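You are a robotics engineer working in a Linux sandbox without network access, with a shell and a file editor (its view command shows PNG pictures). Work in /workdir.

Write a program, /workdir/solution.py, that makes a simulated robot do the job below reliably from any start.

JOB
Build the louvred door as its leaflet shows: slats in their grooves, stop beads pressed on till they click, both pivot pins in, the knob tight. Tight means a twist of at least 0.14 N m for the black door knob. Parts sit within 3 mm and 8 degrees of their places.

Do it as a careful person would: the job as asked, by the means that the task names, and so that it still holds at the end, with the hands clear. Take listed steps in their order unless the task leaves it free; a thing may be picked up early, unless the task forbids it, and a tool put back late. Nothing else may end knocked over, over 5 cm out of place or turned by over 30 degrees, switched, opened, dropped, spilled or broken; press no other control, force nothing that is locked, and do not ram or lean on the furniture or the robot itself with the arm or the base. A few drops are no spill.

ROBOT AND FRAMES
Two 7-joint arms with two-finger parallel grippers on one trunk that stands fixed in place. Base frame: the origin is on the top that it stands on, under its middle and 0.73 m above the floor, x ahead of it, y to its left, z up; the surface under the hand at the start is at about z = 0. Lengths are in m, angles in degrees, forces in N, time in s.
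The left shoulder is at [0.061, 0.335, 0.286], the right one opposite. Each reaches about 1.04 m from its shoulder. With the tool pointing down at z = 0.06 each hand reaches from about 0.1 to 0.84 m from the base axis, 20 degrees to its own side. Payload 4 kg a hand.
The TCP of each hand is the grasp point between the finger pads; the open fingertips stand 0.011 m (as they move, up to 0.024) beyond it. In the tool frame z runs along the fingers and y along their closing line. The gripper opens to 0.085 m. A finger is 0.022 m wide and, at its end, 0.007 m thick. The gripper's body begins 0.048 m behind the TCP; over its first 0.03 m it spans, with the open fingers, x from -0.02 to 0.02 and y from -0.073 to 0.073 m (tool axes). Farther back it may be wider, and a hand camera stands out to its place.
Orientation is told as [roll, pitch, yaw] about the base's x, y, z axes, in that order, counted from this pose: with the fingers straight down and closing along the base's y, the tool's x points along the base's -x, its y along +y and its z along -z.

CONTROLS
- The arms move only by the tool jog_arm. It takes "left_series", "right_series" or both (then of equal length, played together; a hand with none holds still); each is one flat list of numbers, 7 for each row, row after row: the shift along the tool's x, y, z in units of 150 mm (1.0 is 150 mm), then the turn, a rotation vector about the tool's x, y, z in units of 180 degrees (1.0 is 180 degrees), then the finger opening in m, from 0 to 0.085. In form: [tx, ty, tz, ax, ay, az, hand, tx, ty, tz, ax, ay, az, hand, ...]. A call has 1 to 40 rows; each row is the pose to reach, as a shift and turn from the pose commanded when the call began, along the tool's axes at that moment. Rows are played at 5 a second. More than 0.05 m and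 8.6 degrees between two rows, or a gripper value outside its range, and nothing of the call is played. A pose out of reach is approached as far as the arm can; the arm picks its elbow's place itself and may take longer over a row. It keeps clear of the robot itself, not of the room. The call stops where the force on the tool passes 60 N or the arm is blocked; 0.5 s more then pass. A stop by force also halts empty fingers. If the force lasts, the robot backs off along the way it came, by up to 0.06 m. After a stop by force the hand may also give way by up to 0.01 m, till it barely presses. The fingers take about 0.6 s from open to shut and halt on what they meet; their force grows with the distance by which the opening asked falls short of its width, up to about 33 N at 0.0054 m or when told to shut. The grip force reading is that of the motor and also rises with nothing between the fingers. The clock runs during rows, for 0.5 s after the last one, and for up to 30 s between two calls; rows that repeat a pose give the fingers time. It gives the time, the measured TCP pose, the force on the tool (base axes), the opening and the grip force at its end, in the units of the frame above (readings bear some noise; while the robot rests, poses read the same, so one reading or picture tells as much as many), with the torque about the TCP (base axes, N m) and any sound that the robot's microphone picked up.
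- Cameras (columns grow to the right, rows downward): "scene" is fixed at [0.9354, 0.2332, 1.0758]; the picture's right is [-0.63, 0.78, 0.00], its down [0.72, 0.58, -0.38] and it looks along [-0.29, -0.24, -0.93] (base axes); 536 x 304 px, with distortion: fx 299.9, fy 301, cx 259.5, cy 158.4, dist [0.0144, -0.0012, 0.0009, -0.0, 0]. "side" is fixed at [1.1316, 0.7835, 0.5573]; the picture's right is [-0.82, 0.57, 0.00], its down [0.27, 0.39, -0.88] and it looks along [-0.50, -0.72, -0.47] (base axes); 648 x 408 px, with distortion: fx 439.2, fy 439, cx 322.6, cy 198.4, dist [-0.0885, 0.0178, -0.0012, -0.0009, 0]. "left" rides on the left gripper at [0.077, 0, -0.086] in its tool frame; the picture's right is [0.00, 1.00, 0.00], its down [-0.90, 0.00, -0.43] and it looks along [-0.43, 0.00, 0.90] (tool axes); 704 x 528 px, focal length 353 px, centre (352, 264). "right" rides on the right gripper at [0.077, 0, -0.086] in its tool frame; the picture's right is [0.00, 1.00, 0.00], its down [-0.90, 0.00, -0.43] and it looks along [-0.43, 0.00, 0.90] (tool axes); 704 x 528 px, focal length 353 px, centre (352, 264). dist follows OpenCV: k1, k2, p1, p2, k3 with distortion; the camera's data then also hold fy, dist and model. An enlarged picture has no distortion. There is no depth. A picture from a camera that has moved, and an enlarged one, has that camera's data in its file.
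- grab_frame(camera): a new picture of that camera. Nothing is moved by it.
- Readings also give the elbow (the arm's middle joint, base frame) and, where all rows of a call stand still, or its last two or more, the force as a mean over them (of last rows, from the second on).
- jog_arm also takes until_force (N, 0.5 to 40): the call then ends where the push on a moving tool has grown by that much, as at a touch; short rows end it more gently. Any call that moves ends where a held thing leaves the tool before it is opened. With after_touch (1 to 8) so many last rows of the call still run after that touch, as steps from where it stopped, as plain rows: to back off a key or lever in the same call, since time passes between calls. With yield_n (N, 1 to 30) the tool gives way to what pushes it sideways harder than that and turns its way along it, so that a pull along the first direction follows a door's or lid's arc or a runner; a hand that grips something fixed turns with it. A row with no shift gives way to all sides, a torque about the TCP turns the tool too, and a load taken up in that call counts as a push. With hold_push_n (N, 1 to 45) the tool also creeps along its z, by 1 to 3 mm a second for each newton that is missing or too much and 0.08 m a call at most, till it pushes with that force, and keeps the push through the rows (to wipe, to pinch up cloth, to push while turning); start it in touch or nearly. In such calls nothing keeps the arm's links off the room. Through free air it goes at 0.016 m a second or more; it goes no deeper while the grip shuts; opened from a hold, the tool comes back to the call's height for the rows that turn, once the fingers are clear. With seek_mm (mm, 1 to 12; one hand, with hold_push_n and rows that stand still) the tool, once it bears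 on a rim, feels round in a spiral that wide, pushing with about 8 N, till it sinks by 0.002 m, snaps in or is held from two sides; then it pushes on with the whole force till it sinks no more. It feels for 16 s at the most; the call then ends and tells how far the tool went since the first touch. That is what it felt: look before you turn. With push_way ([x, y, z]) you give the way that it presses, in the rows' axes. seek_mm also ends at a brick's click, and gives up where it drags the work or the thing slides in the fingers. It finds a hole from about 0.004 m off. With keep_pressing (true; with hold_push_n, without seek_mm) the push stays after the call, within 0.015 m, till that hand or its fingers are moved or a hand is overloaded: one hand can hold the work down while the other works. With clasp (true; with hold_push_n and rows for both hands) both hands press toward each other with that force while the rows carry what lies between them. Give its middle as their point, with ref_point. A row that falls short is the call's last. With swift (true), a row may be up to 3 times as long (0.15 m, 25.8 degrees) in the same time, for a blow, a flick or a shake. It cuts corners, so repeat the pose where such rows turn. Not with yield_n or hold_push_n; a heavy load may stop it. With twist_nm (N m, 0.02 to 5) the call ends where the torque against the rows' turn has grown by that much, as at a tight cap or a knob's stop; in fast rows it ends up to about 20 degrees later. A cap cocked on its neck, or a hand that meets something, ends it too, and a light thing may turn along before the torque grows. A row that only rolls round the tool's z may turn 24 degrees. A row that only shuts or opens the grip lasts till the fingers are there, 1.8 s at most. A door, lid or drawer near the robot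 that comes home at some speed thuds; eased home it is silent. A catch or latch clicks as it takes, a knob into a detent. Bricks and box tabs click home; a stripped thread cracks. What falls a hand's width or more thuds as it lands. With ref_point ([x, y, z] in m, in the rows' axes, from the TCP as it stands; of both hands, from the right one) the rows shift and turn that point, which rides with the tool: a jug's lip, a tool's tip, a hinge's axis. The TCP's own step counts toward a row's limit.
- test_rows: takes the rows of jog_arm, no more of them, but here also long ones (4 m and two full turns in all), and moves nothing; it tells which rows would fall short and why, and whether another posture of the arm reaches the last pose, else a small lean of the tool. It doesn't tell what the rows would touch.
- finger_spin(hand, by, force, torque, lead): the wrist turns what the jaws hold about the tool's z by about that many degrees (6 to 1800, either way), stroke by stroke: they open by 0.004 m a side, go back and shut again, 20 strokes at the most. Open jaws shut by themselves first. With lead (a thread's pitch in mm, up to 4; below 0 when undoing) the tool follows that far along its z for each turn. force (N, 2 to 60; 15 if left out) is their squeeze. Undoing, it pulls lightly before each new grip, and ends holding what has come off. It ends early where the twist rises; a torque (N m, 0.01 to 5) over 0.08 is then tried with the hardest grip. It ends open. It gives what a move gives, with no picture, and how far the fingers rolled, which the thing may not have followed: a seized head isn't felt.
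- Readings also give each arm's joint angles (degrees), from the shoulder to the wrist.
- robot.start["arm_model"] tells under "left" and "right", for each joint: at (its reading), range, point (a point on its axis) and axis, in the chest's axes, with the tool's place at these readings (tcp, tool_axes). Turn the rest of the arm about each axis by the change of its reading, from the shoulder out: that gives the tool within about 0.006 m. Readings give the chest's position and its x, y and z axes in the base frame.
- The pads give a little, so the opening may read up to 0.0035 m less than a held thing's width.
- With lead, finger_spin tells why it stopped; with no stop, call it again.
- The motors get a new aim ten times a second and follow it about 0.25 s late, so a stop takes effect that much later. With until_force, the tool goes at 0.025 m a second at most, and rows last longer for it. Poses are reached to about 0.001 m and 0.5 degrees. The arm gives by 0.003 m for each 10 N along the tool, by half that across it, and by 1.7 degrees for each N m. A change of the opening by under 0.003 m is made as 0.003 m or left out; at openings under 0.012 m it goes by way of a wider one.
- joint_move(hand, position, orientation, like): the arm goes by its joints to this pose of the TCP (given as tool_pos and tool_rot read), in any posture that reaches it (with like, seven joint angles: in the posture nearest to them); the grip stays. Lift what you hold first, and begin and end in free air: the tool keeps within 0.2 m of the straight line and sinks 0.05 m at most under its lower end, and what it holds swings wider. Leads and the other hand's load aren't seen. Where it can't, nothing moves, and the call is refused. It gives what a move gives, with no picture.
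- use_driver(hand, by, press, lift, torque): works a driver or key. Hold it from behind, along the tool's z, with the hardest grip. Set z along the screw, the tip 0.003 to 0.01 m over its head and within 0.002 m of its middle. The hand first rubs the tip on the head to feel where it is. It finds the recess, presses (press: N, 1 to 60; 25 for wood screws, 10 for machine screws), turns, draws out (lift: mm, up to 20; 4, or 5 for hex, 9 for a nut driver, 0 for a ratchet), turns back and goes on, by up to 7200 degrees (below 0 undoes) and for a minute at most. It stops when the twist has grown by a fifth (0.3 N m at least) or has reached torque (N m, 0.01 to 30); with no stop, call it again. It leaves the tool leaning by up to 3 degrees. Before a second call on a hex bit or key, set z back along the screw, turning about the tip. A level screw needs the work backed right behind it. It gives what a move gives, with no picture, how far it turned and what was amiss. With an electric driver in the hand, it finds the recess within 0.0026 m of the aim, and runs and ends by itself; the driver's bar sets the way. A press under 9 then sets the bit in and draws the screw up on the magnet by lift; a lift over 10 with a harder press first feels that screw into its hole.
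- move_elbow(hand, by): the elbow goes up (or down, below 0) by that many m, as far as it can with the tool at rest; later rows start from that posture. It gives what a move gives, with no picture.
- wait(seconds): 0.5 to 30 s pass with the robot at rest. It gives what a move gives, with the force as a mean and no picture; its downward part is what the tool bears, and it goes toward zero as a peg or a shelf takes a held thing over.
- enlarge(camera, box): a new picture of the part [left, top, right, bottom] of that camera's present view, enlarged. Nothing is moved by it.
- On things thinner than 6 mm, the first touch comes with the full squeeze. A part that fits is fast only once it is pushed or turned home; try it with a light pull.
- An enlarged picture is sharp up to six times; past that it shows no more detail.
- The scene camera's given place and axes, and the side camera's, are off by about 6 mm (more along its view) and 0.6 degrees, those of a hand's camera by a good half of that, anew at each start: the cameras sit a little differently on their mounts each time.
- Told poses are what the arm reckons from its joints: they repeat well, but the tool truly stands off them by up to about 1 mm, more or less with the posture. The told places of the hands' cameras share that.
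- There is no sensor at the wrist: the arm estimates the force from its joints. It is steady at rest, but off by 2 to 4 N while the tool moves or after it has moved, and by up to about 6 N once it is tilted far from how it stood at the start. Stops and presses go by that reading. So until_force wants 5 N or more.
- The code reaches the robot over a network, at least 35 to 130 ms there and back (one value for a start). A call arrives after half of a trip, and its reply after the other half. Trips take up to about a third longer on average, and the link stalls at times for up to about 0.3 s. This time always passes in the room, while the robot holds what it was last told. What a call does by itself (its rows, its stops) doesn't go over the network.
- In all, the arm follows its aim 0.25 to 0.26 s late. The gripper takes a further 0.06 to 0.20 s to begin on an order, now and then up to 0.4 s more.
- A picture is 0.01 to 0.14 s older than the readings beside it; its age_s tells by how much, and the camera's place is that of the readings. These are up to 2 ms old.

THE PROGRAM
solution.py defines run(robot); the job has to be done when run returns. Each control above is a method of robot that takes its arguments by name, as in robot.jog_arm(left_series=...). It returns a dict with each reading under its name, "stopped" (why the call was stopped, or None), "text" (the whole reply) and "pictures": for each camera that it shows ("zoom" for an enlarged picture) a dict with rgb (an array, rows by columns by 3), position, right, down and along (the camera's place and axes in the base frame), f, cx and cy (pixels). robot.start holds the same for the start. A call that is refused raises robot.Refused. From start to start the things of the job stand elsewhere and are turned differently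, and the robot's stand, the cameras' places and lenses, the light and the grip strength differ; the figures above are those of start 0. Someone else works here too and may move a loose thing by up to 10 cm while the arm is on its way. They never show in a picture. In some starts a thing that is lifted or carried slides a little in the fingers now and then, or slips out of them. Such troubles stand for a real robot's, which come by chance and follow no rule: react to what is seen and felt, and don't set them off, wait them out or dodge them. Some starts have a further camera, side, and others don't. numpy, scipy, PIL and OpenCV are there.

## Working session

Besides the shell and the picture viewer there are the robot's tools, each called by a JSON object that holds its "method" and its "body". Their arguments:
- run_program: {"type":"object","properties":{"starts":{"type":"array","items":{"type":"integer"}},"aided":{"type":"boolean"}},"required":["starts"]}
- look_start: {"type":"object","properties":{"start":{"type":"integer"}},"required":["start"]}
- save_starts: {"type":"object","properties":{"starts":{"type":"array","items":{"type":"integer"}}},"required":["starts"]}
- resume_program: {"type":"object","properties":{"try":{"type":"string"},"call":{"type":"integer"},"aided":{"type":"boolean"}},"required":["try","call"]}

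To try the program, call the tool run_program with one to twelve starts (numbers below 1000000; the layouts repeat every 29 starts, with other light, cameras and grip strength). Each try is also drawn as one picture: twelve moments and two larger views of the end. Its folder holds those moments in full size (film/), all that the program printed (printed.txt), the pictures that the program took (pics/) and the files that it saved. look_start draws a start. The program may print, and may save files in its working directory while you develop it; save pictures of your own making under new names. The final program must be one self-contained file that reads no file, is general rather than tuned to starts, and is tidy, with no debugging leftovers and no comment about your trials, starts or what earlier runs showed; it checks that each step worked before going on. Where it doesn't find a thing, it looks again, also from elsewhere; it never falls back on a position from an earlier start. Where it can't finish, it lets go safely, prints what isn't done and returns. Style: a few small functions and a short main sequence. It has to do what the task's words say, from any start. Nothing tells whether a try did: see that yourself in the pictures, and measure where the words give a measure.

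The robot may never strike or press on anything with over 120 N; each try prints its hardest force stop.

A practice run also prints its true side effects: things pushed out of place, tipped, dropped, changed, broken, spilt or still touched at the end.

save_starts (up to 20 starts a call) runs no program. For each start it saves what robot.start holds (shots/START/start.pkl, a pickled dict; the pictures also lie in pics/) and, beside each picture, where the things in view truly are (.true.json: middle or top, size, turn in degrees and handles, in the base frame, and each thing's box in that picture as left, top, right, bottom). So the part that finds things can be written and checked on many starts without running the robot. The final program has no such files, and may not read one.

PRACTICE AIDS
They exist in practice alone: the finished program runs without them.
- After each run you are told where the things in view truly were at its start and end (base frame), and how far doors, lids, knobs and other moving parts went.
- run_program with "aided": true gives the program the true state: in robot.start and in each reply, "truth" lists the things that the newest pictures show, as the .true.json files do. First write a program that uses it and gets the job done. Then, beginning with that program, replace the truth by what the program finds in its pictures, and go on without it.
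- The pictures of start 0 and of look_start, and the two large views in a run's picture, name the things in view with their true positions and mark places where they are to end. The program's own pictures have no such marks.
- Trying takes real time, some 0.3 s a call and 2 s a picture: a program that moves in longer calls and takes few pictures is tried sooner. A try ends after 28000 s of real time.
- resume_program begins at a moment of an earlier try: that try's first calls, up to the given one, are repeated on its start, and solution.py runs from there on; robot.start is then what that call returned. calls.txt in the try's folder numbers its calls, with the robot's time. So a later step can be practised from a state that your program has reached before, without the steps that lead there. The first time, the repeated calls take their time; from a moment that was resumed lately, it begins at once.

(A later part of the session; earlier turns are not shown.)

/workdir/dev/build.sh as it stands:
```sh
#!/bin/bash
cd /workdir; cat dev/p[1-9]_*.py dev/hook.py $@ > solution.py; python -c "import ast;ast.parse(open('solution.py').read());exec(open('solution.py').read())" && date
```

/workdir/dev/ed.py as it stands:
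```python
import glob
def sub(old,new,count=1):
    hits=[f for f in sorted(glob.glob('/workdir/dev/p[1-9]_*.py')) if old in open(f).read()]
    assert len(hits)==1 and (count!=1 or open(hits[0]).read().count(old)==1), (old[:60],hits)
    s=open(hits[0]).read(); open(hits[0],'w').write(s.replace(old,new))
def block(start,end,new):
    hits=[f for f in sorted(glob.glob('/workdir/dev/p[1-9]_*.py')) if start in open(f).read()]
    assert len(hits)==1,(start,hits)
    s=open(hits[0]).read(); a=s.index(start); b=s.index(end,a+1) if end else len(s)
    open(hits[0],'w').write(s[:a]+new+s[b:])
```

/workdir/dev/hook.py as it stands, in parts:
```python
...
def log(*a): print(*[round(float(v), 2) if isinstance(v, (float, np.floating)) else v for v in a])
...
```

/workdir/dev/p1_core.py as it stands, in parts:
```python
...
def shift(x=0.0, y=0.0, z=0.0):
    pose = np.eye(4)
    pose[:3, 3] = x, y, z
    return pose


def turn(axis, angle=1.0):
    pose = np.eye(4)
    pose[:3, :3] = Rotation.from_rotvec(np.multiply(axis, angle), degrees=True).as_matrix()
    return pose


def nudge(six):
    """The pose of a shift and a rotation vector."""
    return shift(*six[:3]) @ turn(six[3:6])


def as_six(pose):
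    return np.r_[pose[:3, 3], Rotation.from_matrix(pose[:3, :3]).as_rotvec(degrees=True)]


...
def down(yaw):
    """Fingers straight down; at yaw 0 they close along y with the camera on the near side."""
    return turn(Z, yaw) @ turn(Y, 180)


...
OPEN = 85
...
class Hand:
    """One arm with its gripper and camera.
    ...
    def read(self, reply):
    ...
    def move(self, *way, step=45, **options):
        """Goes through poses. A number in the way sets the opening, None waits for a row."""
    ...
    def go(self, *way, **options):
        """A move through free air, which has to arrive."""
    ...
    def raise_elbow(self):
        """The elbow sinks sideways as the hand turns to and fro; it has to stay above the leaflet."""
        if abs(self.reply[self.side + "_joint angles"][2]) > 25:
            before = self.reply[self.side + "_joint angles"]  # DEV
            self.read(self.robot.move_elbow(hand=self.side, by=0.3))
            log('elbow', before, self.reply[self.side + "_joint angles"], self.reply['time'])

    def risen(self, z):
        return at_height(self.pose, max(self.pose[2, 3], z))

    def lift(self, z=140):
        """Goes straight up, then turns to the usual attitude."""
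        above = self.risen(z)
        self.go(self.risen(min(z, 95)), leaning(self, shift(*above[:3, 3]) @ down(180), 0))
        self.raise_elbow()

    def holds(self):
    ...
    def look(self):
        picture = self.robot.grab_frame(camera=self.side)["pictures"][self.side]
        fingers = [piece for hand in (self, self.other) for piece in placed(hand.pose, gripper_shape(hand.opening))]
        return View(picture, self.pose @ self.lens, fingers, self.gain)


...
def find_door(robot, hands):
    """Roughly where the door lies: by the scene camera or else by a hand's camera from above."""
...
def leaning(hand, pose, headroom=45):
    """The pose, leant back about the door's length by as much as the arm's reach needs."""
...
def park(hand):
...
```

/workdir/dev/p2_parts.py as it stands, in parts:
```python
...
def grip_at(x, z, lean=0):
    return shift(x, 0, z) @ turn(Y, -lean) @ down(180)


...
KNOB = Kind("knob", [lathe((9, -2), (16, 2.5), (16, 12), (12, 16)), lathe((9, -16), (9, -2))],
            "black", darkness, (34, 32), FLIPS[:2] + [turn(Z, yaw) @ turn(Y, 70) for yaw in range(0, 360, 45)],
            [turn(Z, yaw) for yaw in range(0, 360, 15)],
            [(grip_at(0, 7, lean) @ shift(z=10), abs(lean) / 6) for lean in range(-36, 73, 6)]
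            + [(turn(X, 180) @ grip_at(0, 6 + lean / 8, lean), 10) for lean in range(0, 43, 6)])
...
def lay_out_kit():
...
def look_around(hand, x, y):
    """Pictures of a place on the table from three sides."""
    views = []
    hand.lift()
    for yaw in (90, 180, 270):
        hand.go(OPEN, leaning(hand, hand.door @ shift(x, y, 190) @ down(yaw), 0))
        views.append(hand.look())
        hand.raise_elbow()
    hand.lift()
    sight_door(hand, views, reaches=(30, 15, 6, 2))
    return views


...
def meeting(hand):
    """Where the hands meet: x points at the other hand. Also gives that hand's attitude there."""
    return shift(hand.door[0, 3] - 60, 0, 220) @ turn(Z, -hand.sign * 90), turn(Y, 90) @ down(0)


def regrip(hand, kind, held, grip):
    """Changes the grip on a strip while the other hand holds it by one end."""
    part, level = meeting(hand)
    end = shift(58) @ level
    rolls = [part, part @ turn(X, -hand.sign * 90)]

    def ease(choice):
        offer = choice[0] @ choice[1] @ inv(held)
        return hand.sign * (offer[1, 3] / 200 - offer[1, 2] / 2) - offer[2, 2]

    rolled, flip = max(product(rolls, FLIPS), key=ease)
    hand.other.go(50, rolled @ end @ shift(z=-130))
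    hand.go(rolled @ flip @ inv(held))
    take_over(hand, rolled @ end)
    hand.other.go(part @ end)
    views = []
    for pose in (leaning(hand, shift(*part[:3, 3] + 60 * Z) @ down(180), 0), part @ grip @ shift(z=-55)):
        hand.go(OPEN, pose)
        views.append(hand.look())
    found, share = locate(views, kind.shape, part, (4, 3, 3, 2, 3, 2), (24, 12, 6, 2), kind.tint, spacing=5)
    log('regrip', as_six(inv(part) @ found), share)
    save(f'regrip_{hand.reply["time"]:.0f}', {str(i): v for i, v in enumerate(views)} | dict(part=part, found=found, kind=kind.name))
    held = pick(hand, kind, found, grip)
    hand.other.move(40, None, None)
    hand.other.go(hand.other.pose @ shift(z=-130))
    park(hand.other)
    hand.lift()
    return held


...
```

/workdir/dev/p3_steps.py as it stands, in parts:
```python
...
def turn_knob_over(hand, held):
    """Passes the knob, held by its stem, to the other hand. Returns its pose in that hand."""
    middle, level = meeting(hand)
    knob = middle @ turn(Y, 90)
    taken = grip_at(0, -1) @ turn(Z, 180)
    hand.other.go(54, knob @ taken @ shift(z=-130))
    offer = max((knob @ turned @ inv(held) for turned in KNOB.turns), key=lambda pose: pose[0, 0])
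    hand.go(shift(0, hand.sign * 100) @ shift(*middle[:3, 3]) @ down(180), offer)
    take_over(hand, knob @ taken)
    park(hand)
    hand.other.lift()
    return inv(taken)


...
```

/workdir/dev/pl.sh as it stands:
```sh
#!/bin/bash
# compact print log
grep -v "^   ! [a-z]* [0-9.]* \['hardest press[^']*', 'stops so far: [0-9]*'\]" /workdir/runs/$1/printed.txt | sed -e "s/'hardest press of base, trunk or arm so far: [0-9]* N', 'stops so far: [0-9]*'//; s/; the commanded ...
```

View /workdir/m.png

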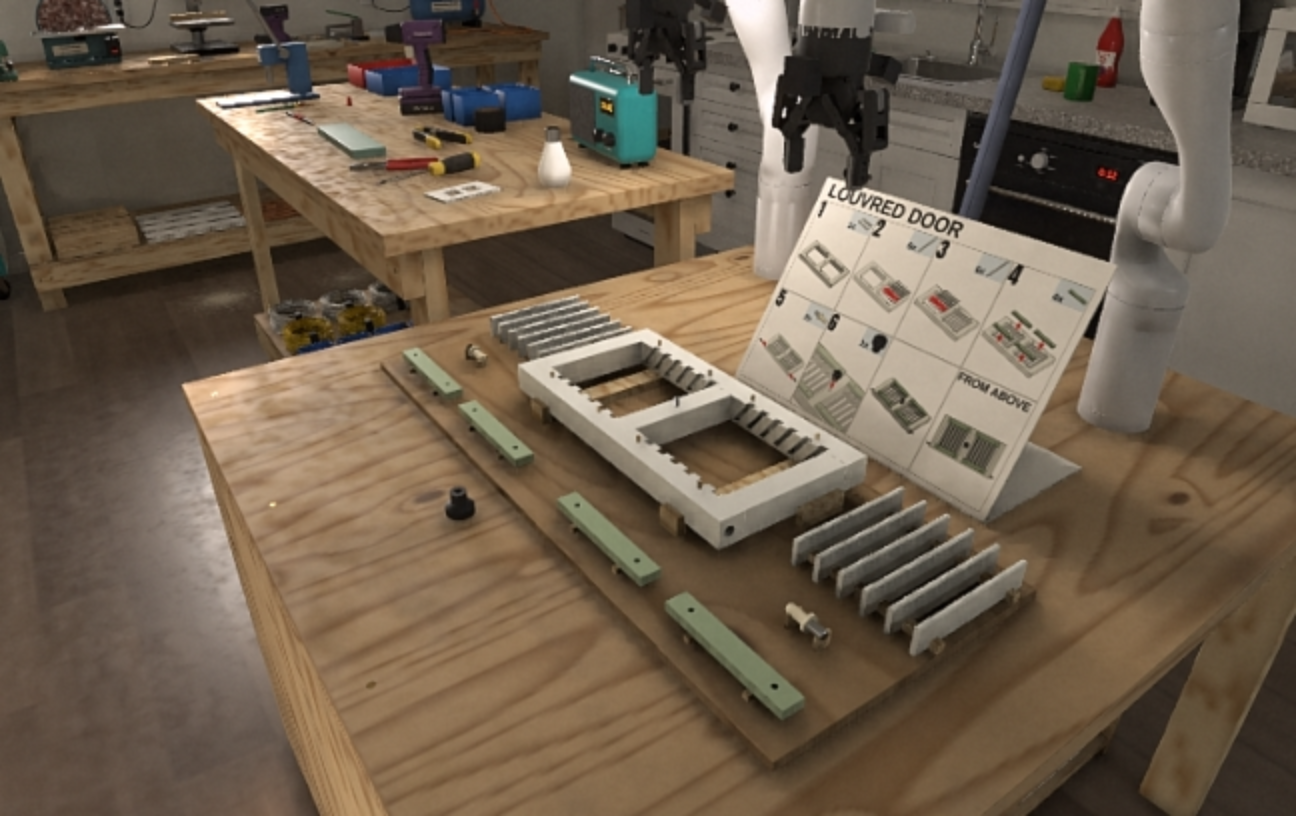

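```bash
cd /workdir; dev/pl.sh 019_start0 200 | sed -n '/2536.8/,/2602.6/p' | cut -c1-160; grep -n "" runs/019_start0/calls.txt | tail -42 | head -22 | cut -c1-140; cat > dev/run_g.py <<'EOF'
def run(robot):
    kit = lay_out_kit()
    left, right = hands = Hand(robot, "left", kit), Hand(robot, "right", kit)
    left.other, right.other = right, left
    door = find_door(robot, hands)
    for h in hands: h.door = door; park(h)
    for hand in (right, left):
        middle, level = meeting(hand)
        knob = middle @ turn(Y, 90)
        held = inv(turn(X, 180) @ grip_at(0, 8, 18))
        offer = max((knob @ turned @ inv(held) for turned in KNOB.turns), key=lambda pose: pose[0, 0])
        a = shift(0, hand.sign * 100) @ shift(*middle[:3, 3]) @ down(180)
        hand.go(leaning(hand, door @ shift(320, hand.sign * 50, 140) @ down(180), 0))
        log(hand.side, hand.reply[hand.side + '_joint angles'], hand.reply[hand.side + '_elbow'])
        hand.go(a)
        six = as_six(inv(a) @ offer); log(six)
        for k in range(0, 7):
            hand.move(a @ nudge(six * k / 6), None)
            log(k, hand.reply[hand.side + '_joint angles'], hand.reply[hand.side + '_elbow'], hand.pose[:3, 3])
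        robot.grab_frame(camera='scene')
        park(hand)
EOF
dev/build.sh dev/run_g.py
```

```text
== fit_knob ['', ''] 2536.8
elbow [38.3, 64.3, 27.6, 31.7, -5.3, 51.6, -121.5] [35.2, 63.6, 14.3, 31.4, 9.3, 51.6, -126.2] 2543.1
door [-0. -0.  0. -0.  0. -0.] 0.0
search knob 273.58 23.43 [327.08 -50.42  15.25 165.52  68.56   1.61] 0.92
park right [-11.5, 27.6, -11.9, 83.1, 5.5, 69.8, -0.9] False
pick knob [-1.28 -0.26 -0.12 -0.1  -0.67] 0.97
grip 16.8 [ 0.74  0.27  0.33 -0.1   0.    0.23]
   ! right 2583.4 ['the right upper arm leant on something, up to 35 N', 'stopped in row 15 (right hand): the arm was blocked (upper arm on something outside)] 
the right hand was stopped: stopped in row 15 (right hand): the arm was blocked (upper arm on something outside)
park right [1.3, 26.8, 8.1, 83.4, -4.0, 70.0, 7.2] False
park left [-18.7, 29.8, -2.6, 77.8, 1.5, 72.4, 16.3] False
== fit_knob ['', ''] 2602.6
1330:1330 2536.8 s jog_arm
1331:1331 2537.9 s jog_arm
1332:1332 2541.6 s jog_arm
1333:1333 2541.6 s grab_frame
1334:1334 2543.1 s move_elbow
1335:1335 2546.4 s jog_arm
1336:1336 2546.5 s grab_frame
1337:1337 2549.9 s jog_arm
1338:1338 2550.0 s grab_frame
1339:1339 2553.4 s jog_arm
1340:1340 2564.0 s jog_arm
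1341:1341 2567.4 s jog_arm
1342:1342 2572.0 s jog_arm
1343:1343 2573.0 s jog_arm
1344:1344 2573.1 s grab_frame
1345:1345 2574.1 s jog_arm
1346:1346 2575.6 s jog_arm
1347:1347 2577.3 s jog_arm
1348:1348 2578.7 s jog_arm
1349:1349 2583.4 s jog_arm
1350:1350 2587.1 s jog_arm
1351:1351 2589.5 s jog_arm
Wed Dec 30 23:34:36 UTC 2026
```

{"method": "run_program", "body": {"starts": [0]}}

```text
start 0: the program crashed; ended at 21 s after 7 calls; force stops 0; side effects: none; picture: runs/020_start0/film.png
truly, at the start (base frame, m): white louvre slat middle [0.555, -0.196, 0.028], turned 180.0 degrees; white louvre slat middle [0.555, -0.226, 0.028], turned 180.0 degrees; white louvre slat middle [0.555, -0.256, 0.028], turned 180.0 degrees; white louvre slat middle [0.555, -0.286, 0.028], turned 180.0 degrees; white louvre slat middle [0.555, -0.316, 0.028], turned 180.0 degrees; white louvre slat middle [0.555, -0.346, 0.028], turned 180.0 degrees; white louvre slat middle [0.555, 0.316, 0.028], turned 180.0 degrees; white louvre slat middle [0.555, 0.346, 0.028], turned 180.0 degrees; white louvre slat middle [0.555, 0.376, 0.028], turned 180.0 degrees; white louvre slat middle [0.555, 0.406, 0.028], turned 180.0 degrees; white louvre slat middle [0.555, 0.436, 0.028], turned 180.0 degrees; white louvre slat middle [0.555, 0.466, 0.028], turned 180.0 degrees; pivot pin middle [0.691, -0.274, 0.029], turned 0.0 degrees; pivot pin middle [0.691, 0.394, 0.029], turned 180.0 degrees; green stop bead middle [0.765, -0.26, 0.025], turned 90.0 degrees; green stop bead middle [0.765, -0.065, 0.025], turned 90.0 degrees
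truly, at the end (base frame, m): white louvre slat middle [0.555, -0.196, 0.028], turned 180.0 degrees; white louvre slat middle [0.555, -0.226, 0.028], turned 180.0 degrees; white louvre slat middle [0.555, -0.256, 0.028], turned 180.0 degrees; white louvre slat middle [0.555, -0.286, 0.028], turned 180.0 degrees; white louvre slat middle [0.555, -0.316, 0.028], turned 180.0 degrees; white louvre slat middle [0.555, -0.346, 0.028], turned 180.0 degrees; white louvre slat middle [0.555, 0.316, 0.028], turned 180.0 degrees; white louvre slat middle [0.555, 0.346, 0.028], turned 180.0 degrees; white louvre slat middle [0.555, 0.376, 0.028], turned 180.0 degrees; white louvre slat middle [0.555, 0.406, 0.028], turned 180.0 degrees; white louvre slat middle [0.555, 0.436, 0.028], turned 180.0 degrees; white louvre slat middle [0.555, 0.466, 0.028], turned 180.0 degrees; pivot pin middle [0.691, -0.274, 0.029], turned 0.0 degrees; pivot pin middle [0.691, 0.394, 0.029], turned 180.0 degrees; green stop bead middle [0.765, -0.26, 0.025], turned 90.0 degrees; green stop bead middle [0.765, -0.065, 0.025], turned 90.0 degrees
park left [-24.5, 31.8, -12.0, 75.7, 6.6, 73.3, 12.5] False
park right [-12.7, 29.3, -15.8, 80.5, 8.4, 71.5, -3.9] False
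Traceback (most recent call last):
  File "solution.py", line 1255, in run
    hand.go(leaning(hand, door @ shift(320, hand.sign * 50, 140) @ down(180), 0))
            ~~~~~~~^^^^^^^^^^^^^^^^^^^^^^^^^^^^^^^^^^^^^^^^^^^^^^^^^^^^^^^^^^^^^
  File "solution.py", line 418, in leaning
    raise Trouble(f"a place is out of the {hand.side} arm's reach")
<run_path>.Trouble: a place is out of the right arm's reach
```

```bash
cd /workdir; cat > /tmp/e.py <<'EOF'
exec(open('/workdir/dev/ed.py').read())
sub('''    def risen(self, z):''','''    def swing(self, pose):
        """A wide turn through free air, in stages so that the elbow stays up."""
        start, six = self.pose, as_six(inv(self.pose) @ pose)
        stages = 1 + int(norm(six[3:]) / 35)
        for stage in range(stages):
            self.go(start @ nudge(six * (stage + 1) / stages))
            log('swing', self.side, self.reply[self.side + "_joint angles"], self.reply[self.side + "_elbow"])
            self.raise_elbow()

    def risen(self, z):''')
sub('''        above = self.risen(z)
        self.go(self.risen(min(z, 95)), leaning(self, shift(*above[:3, 3]) @ down(180), 0))
        self.raise_elbow()
''','''        self.go(self.risen(min(z, 95)))
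        self.swing(leaning(self, shift(*self.risen(z)[:3, 3]) @ down(180), 0))
''')
sub('''    hand.other.go(50, rolled @ end @ shift(z=-130))
    hand.go(rolled @ flip @ inv(held))
''','''    hand.other.move(50)
    hand.other.swing(rolled @ end @ shift(z=-130))
    hand.swing(rolled @ flip @ inv(held))
''')
sub('''    hand.other.go(part @ end)
    views = []
    for pose in (leaning(hand, shift(*part[:3, 3] + 60 * Z) @ down(180), 0), part @ grip @ shift(z=-55)):
        hand.go(OPEN, pose)
''','''    hand.other.go(part @ end)
    hand.move(OPEN)
    views = []
    for pose in (leaning(hand, shift(*part[:3, 3] + 60 * Z) @ down(180), 0), part @ grip @ shift(z=-55)):
        hand.swing(pose)
''')
sub('''    hand.other.go(54, knob @ taken @ shift(z=-130))
''','''    hand.other.move(54)
    hand.other.swing(knob @ taken @ shift(z=-130))
''')
sub('''    hand.go(shift(0, hand.sign * 100) @ shift(*middle[:3, 3]) @ down(180), offer)
''','''    hand.go(shift(0, hand.sign * 100) @ shift(*middle[:3, 3]) @ down(180))
    hand.swing(offer)
''')
sub('''        hand.go(OPEN, leaning(hand, hand.door @ shift(x, y, 190) @ down(yaw), 0))
        views.append(hand.look())
        hand.raise_elbow()
''','''        hand.go(OPEN, leaning(hand, hand.door @ shift(min(x, 200), y, 190) @ down(yaw), 0))
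        views.append(hand.look())
        hand.raise_elbow()
''')
EOF
python /tmp/e.py; cat > dev/run_g.py <<'EOF'
def run(robot):
    kit = lay_out_kit()
    left, right = hands = Hand(robot, "left", kit), Hand(robot, "right", kit)
    left.other, right.other = right, left
    door = find_door(robot, hands)
    for h in hands: h.door = door; park(h)
    for hand in (right, left):
        middle, level = meeting(hand)
        knob = middle @ turn(Y, 90)
        held = inv(turn(X, 180) @ grip_at(0, 8, 18))
        taken = grip_at(0, -1) @ turn(Z, 180)
        offer = max((knob @ turned @ inv(held) for turned in KNOB.turns), key=lambda pose: pose[0, 0])
        hand.go(leaning(hand, door @ shift(200, hand.sign * 50, 140) @ down(180), 0))
        hand.other.swing(knob @ taken @ shift(z=-130))
        hand.go(shift(0, hand.sign * 100) @ shift(*middle[:3, 3]) @ down(180))
        hand.swing(offer)
        hand.other.go(knob @ taken @ shift(z=-30))
        robot.grab_frame(camera='scene')
        hand.go(hand.pose @ shift(z=-70))
        park(hand); park(hand.other)
EOF
dev/build.sh dev/run_g.py
```

```text
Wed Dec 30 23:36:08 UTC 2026
```

{"method": "run_program", "body": {"starts": [0,9]}}

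```text
start 0: the program ran to its end; ended at 118 s after 69 calls; force stops 0; side effects: none; picture: runs/021_start0/film.png
truly, at the start (base frame, m): white louvre slat middle [0.555, -0.196, 0.028], turned 180.0 degrees; white louvre slat middle [0.555, -0.226, 0.028], turned 180.0 degrees; white louvre slat middle [0.555, -0.256, 0.028], turned 180.0 degrees; white louvre slat middle [0.555, -0.286, 0.028], turned 180.0 degrees; white louvre slat middle [0.555, -0.316, 0.028], turned 180.0 degrees; white louvre slat middle [0.555, -0.346, 0.028], turned 180.0 degrees; white louvre slat middle [0.555, 0.316, 0.028], turned 180.0 degrees; white louvre slat middle [0.555, 0.346, 0.028], turned 180.0 degrees; white louvre slat middle [0.555, 0.376, 0.028], turned 180.0 degrees; white louvre slat middle [0.555, 0.406, 0.028], turned 180.0 degrees; white louvre slat middle [0.555, 0.436, 0.028], turned 180.0 degrees; white louvre slat middle [0.555, 0.466, 0.028], turned 180.0 degrees; pivot pin middle [0.691, -0.274, 0.029], turned 0.0 degrees; pivot pin middle [0.691, 0.394, 0.029], turned 180.0 degrees; green stop bead middle [0.765, -0.26, 0.025], turned 90.0 degrees; green stop bead middle [0.765, -0.065, 0.025], turned 90.0 degrees
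truly, at the end (base frame, m): white louvre slat middle [0.555, -0.196, 0.028], turned 180.0 degrees; white louvre slat middle [0.555, -0.226, 0.028], turned 180.0 degrees; white louvre slat middle [0.555, -0.256, 0.028], turned 180.0 degrees; white louvre slat middle [0.555, -0.286, 0.028], turned 180.0 degrees; white louvre slat middle [0.555, -0.316, 0.028], turned 180.0 degrees; white louvre slat middle [0.555, -0.346, 0.028], turned 180.0 degrees; white louvre slat middle [0.555, 0.316, 0.028], turned 180.0 degrees; white louvre slat middle [0.555, 0.346, 0.028], turned 180.0 degrees; white louvre slat middle [0.555, 0.376, 0.028], turned 180.0 degrees; white louvre slat middle [0.555, 0.406, 0.028], turned 180.0 degrees; white louvre slat middle [0.555, 0.436, 0.028], turned 180.0 degrees; white louvre slat middle [0.555, 0.466, 0.028], turned 180.0 degrees; pivot pin middle [0.691, -0.274, 0.029], turned 0.0 degrees; pivot pin middle [0.691, 0.394, 0.029], turned 180.0 degrees; green stop bead middle [0.765, -0.26, 0.025], turned 90.0 degrees; green stop bead middle [0.765, -0.065, 0.025], turned 90.0 degrees
9, 0.673]
swing right [43.2, 32.1, 23.6, 76.5, -12.6, 73.9, -19.2] [0.2291, -0.1802, 0.6409]
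park right [13.2, 29.1, 26.3, 81.9, -13.2, 72.0, 14.4] False
swing left [-20.3, 42.5, -28.3, 116.4, -89.0, 48.8, 139.7] [0.3221, 0.4341, 0.598]
elbow [-20.3, 42.5, -28.3, 116.4, -89.0, 48.8, 139.7] [-4.3, 38.6, -5.2, 116.9, -93.8, 63.5, 139.1] 62.4
swing left [13.9, 22.2, 2.5, 115.4, -79.8, 37.3, 90.8] [0.216, 0.2969, 0.6749]
swing left [52.0, 24.8, 37.4, 97.4, -39.3, 47.6, 20.9] [0.1761, 0.192, 0.6661]
elbow [52.0, 24.8, 37.4, 97.4, -39.3, 47.6, 20.9] [43.1, 23.0, 24.3, 97.2, -31.7, 44.3, 14.8] 67.6
swing left [49.0, 38.9, 33.3, 66.8, -20.7, 79.8, -17.9] [0.2398, 0.1328, 0.6111]
elbow [49.0, 38.9, 33.3, 66.8, -20.7, 79.8, -17.9] [45.8, 38.2, 26.9, 66.4, -16.8, 78.9, -20.6] 70.3
park left [0.6, 32.8, 30.9, 77.0, -16.6, 74.7, 30.7] False
swing right [-0.5, 20.0, 14.3, 100.2, -33.4, 55.4, 49.0] [0.206, -0.3368, 0.6809]
swing right [-30.9, 25.9, -14.6, 110.7, -56.7, 52.3, 94.8] [0.2139, -0.429, 0.6651]
swing right [-38.7, 43.9, -24.7, 109.4, -65.6, 62.0, 129.6] [0.282, -0.516, 0.5909]
swing right [-35.1, 64.6, -31.7, 95.5, -58.9, 74.4, 146.6] [0.3659, -0.553, 0.47]
elbow [-35.1, 64.6, -31.7, 95.5, -58.9, 74.4, 146.6] [-25.2, 60.1, -14.9, 96.0, -68.5, 86.1, 152.3] 85.1
swing left [26.3, 25.7, 20.5, 95.5, -45.0, 57.9, 10.9] [0.228, 0.2539, 0.6641]
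swing left [6.6, 31.8, 7.3, 113.2, -85.0, 60.8, 52.8] [0.282, 0.31, 0.643]
swing left [-1.3, 54.5, -2.7, 120.5, -108.2, 86.8, 86.0] [0.4021, 0.3431, 0.5302]
swing left [3.8, 30.1, 10.4, 117.2, -82.8, 64.9, 56.6] [0.272, 0.3221, 0.6491]
swing left [30.6, 23.5, 25.7, 100.3, -47.5, 57.5, 13.9] [0.21, 0.2479, 0.67]
elbow [30.6, 23.5, 25.7, 100.3, -47.5, 57.5, 13.9] [30.6, 23.5, 25.7, 100.3, -47.6, 57.5, 14.0] 99.5
swing left [48.4, 33.3, 33.2, 76.5, -18.1, 75.2, -15.0] [0.2201, 0.1591, 0.6361]
elbow [48.4, 33.3, 33.2, 76.5, -18.1, 75.2, -15.0] [43.0, 32.1, 23.6, 76.3, -12.8, 74.1, -19.2] 102.3
park left [-1.6, 32.2, 27.0, 76.7, -14.3, 74.6, 28.9] False
swing right [-12.0, 39.6, -16.2, 116.7, -91.9, 56.5, 139.1] [0.32, -0.3909, 0.611]
swing right [5.9, 22.7, -7.9, 115.1, -77.6, 33.5, 89.5] [0.221, -0.3191, 0.6741]
swing right [46.8, 23.7, 29.9, 97.0, -35.1, 46.0, 18.0] [0.182, -0.209, 0.6701]
elbow [46.8, 23.7, 29.9, 97.0, -35.1, 46.0, 18.0] [33.1, 22.3, 10.5, 96.6, -24.0, 42.2, 9.0] 113.4
swing right [43.1, 37.8, 21.0, 65.6, -12.7, 78.8, -23.7] [0.2531, -0.1569, 0.6171]
park right [11.8, 28.8, 24.1, 82.2, -12.0, 71.6, 13.1] False

start 9: the program ran to its end; ended at 111 s after 62 calls; force stops 0; side effects: none; picture: runs/021_start9/film.png
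truly, at the start (base frame, m): white louvre slat middle [0.455, -0.346, 0.028], turned -180.0 degrees; white louvre slat middle [0.455, -0.376, 0.028], turned -180.0 degrees; white louvre slat middle [0.455, -0.406, 0.028], turned -180.0 degrees; white louvre slat middle [0.455, -0.436, 0.028], turned -180.0 degrees; white louvre slat middle [0.455, -0.466, 0.028], turned -180.0 degrees; white louvre slat middle [0.455, -0.496, 0.028], turned -180.0 degrees; white louvre slat middle [0.455, 0.166, 0.028], turned -180.0 degrees; white louvre slat middle [0.455, 0.196, 0.028], turned -180.0 degrees; white louvre slat middle [0.455, 0.226, 0.028], turned -180.0 degrees; white louvre slat middle [0.455, 0.256, 0.028], turned -180.0 degrees; white louvre slat middle [0.455, 0.286, 0.028], turned -180.0 degrees; white louvre slat middle [0.455, 0.316, 0.028], turned -180.0 degrees; pivot pin middle [0.591, -0.424, 0.029], turned 0.0 degrees; pivot pin middle [0.591, 0.244, 0.029], turned 180.0 degrees; green stop bead middle [0.665, -0.41, 0.025], turned 90.0 degrees; green stop bead middle [0.665, -0.215, 0.025], turned 90.0 degrees
truly, at the end (base frame, m): white louvre slat middle [0.455, -0.346, 0.028], turned -180.0 degrees; white louvre slat middle [0.455, -0.376, 0.028], turned -180.0 degrees; white louvre slat middle [0.455, -0.406, 0.028], turned -180.0 degrees; white louvre slat middle [0.455, -0.436, 0.028], turned -180.0 degrees; white louvre slat middle [0.455, -0.466, 0.028], turned -180.0 degrees; white louvre slat middle [0.455, -0.496, 0.028], turned -180.0 degrees; white louvre slat middle [0.455, 0.166, 0.028], turned -180.0 degrees; white louvre slat middle [0.455, 0.196, 0.028], turned -180.0 degrees; white louvre slat middle [0.455, 0.226,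 0.028], turned -180.0 degrees; white louvre slat middle [0.455, 0.256, 0.028], turned -180.0 degrees; white louvre slat middle [0.455, 0.286, 0.028], turned -180.0 degrees; white louvre slat middle [0.455, 0.316, 0.028], turned -180.0 degrees; pivot pin middle [0.591, -0.424, 0.029], turned 0.0 degrees; pivot pin middle [0.591, 0.244, 0.029], turned 180.0 degrees; green stop bead middle [0.665, -0.41, 0.025], turned 90.0 degrees; green stop bead middle [0.665, -0.215, 0.025], turned 90.0 degrees
3.4, -27.8, 40.7, -5.1] [-9.5, 15.2, -31.2, 113.4, -27.9, 40.7, -5.1] 40.2
swing right [-47.3, 52.2, -78.2, 131.6, -60.9, 2.8, 41.7] [0.275, -0.5791, 0.5489]
elbow [-47.3, 52.2, -78.2, 131.6, -60.9, 2.8, 41.7] [-10.9, 23.8, -16.3, 132.7, -90.2, 49.4, 65.6] 45.4
swing right [-11.9, 58.2, -16.3, 140.1, -108.3, 81.8, 110.7] [0.408, -0.409, 0.5089]
swing right [-10.6, 21.9, -6.3, 136.5, -85.3, 57.1, 68.5] [0.212, -0.364, 0.677]
swing right [24.0, 9.6, 8.7, 118.1, -40.8, 45.4, 6.9] [0.1269, -0.3061, 0.7001]
swing right [49.1, 19.4, 16.8, 95.7, -6.0, 65.8, -30.5] [0.1569, -0.2271, 0.6819]
park right [-1.6, 20.0, 32.4, 96.8, -11.6, 66.5, 37.2] False
swing left [-22.4, 36.5, -29.1, 137.0, -102.2, 51.6, 159.0] [0.2869, 0.4298, 0.6261]
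elbow [-22.4, 36.5, -29.1, 137.0, -102.2, 51.6, 159.0] [-3.4, 32.6, -3.4, 137.6, -100.7, 66.5, 155.4] 62.8
swing left [3.2, 12.0, -16.0, 132.9, -93.1, 28.9, 102.6] [0.146, 0.3311, 0.6981]
swing left [44.0, 10.5, 12.3, 113.8, -19.9, 34.4, -0.5] [0.1199, 0.28, 0.6989]
swing left [53.5, 25.5, 20.9, 87.0, -9.1, 69.3, -31.2] [0.1741, 0.186, 0.665]
park left [23.5, 14.9, 30.3, 103.2, -8.2, 64.5, 9.8] False
swing right [-13.8, 12.6, 23.8, 111.5, -33.8, 61.9, 71.9] [0.1501, -0.358, 0.6959]
swing right [-24.1, 18.8, 19.0, 122.3, -55.9, 71.1, 114.8] [0.1831, -0.392, 0.6832]
swing right [-29.2, 35.6, 7.8, 125.6, -66.2, 82.0, 148.4] [0.2719, -0.4552, 0.628]
swing right [-23.9, 54.8, -5.2, 117.6, -68.6, 89.1, 171.4] [0.3719, -0.4738, 0.529]
swing left [32.5, 12.5, 19.9, 115.2, -44.2, 48.3, 10.7] [0.1421, 0.285, 0.6959]
swing left [2.6, 22.7, 0.9, 133.3, -91.4, 56.8, 66.0] [0.223, 0.328, 0.6739]
swing left [-2.8, 56.2, -4.7, 140.6, -108.2, 91.4, 107.2] [0.4091, 0.3519, 0.52]
swing left [1.5, 21.3, 9.0, 137.1, -86.0, 62.7, 69.0] [0.2139, 0.3307, 0.6771]
swing left [36.0, 9.9, 22.8, 118.5, -44.2, 47.6, 10.7] [0.1238, 0.2909, 0.6998]
swing left [59.7, 20.4, 31.2, 96.1, -11.2, 66.4, -25.6] [0.141, 0.2039, 0.679]
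elbow [59.7, 20.4, 31.2, 96.1, -11.2, 66.4, -25.6] [59.6, 20.4, 31.2, 96.2, -11.3, 66.4, -25.6] 96.9
park left [30.7, 16.0, 39.8, 103.1, -10.9, 65.2, 12.8] False
swing right [-7.1, 32.9, -8.6, 137.6, -101.4, 63.7, 156.2] [0.286, -0.364, 0.6389]
swing right [3.9, 11.9, -15.2, 133.1, -93.5, 29.1, 102.9] [0.1449, -0.33, 0.6981]
swing right [43.1, 10.5, 11.0, 113.9, -19.1, 34.2, -1.0] [0.1199, -0.2811, 0.699]
swing right [53.6, 25.5, 21.3, 86.7, -9.7, 69.8, -31.0] [0.1739, -0.186, 0.665]
park right [-0.4, 20.4, 34.2, 96.9, -12.5, 66.5, 37.9] False
```

```bash
cd /workdir; ls; ls dev; wc -l dev/p*.py; cat dev/build.sh
```

```text
dev
m.png
m2.png
m3.png
pics
runs
shots
solution.py
start0
base.py
build.sh
drop.py
dv.py
ed.py
fit1.py
fk.py
hook.py
mont.py
old
p1_core.py
p2_parts.py
p3_steps.py
p4_main.py
par1.pkl
pl.sh
rl.sh
run_a.py
run_b.py
run_c.py
run_d.py
run_e.py
run_f.py
run_g.py
t1.py
t10.py
t11.py
t12.py
t13.py
t14.py
t2.py
t3.py
t4.py
t5.py
t6.py
t7.py
t8.py
t9.py
vis.py
  485 dev/p1_core.py
  343 dev/p2_parts.py
  301 dev/p3_steps.py
   94 dev/p4_main.py
 1223 total
#!/bin/bash
cd /workdir; cat dev/p[1-9]_*.py dev/hook.py $@ > solution.py; python -c "import ast;ast.parse(open('solution.py').read());exec(open('solution.py').read())" && date
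```

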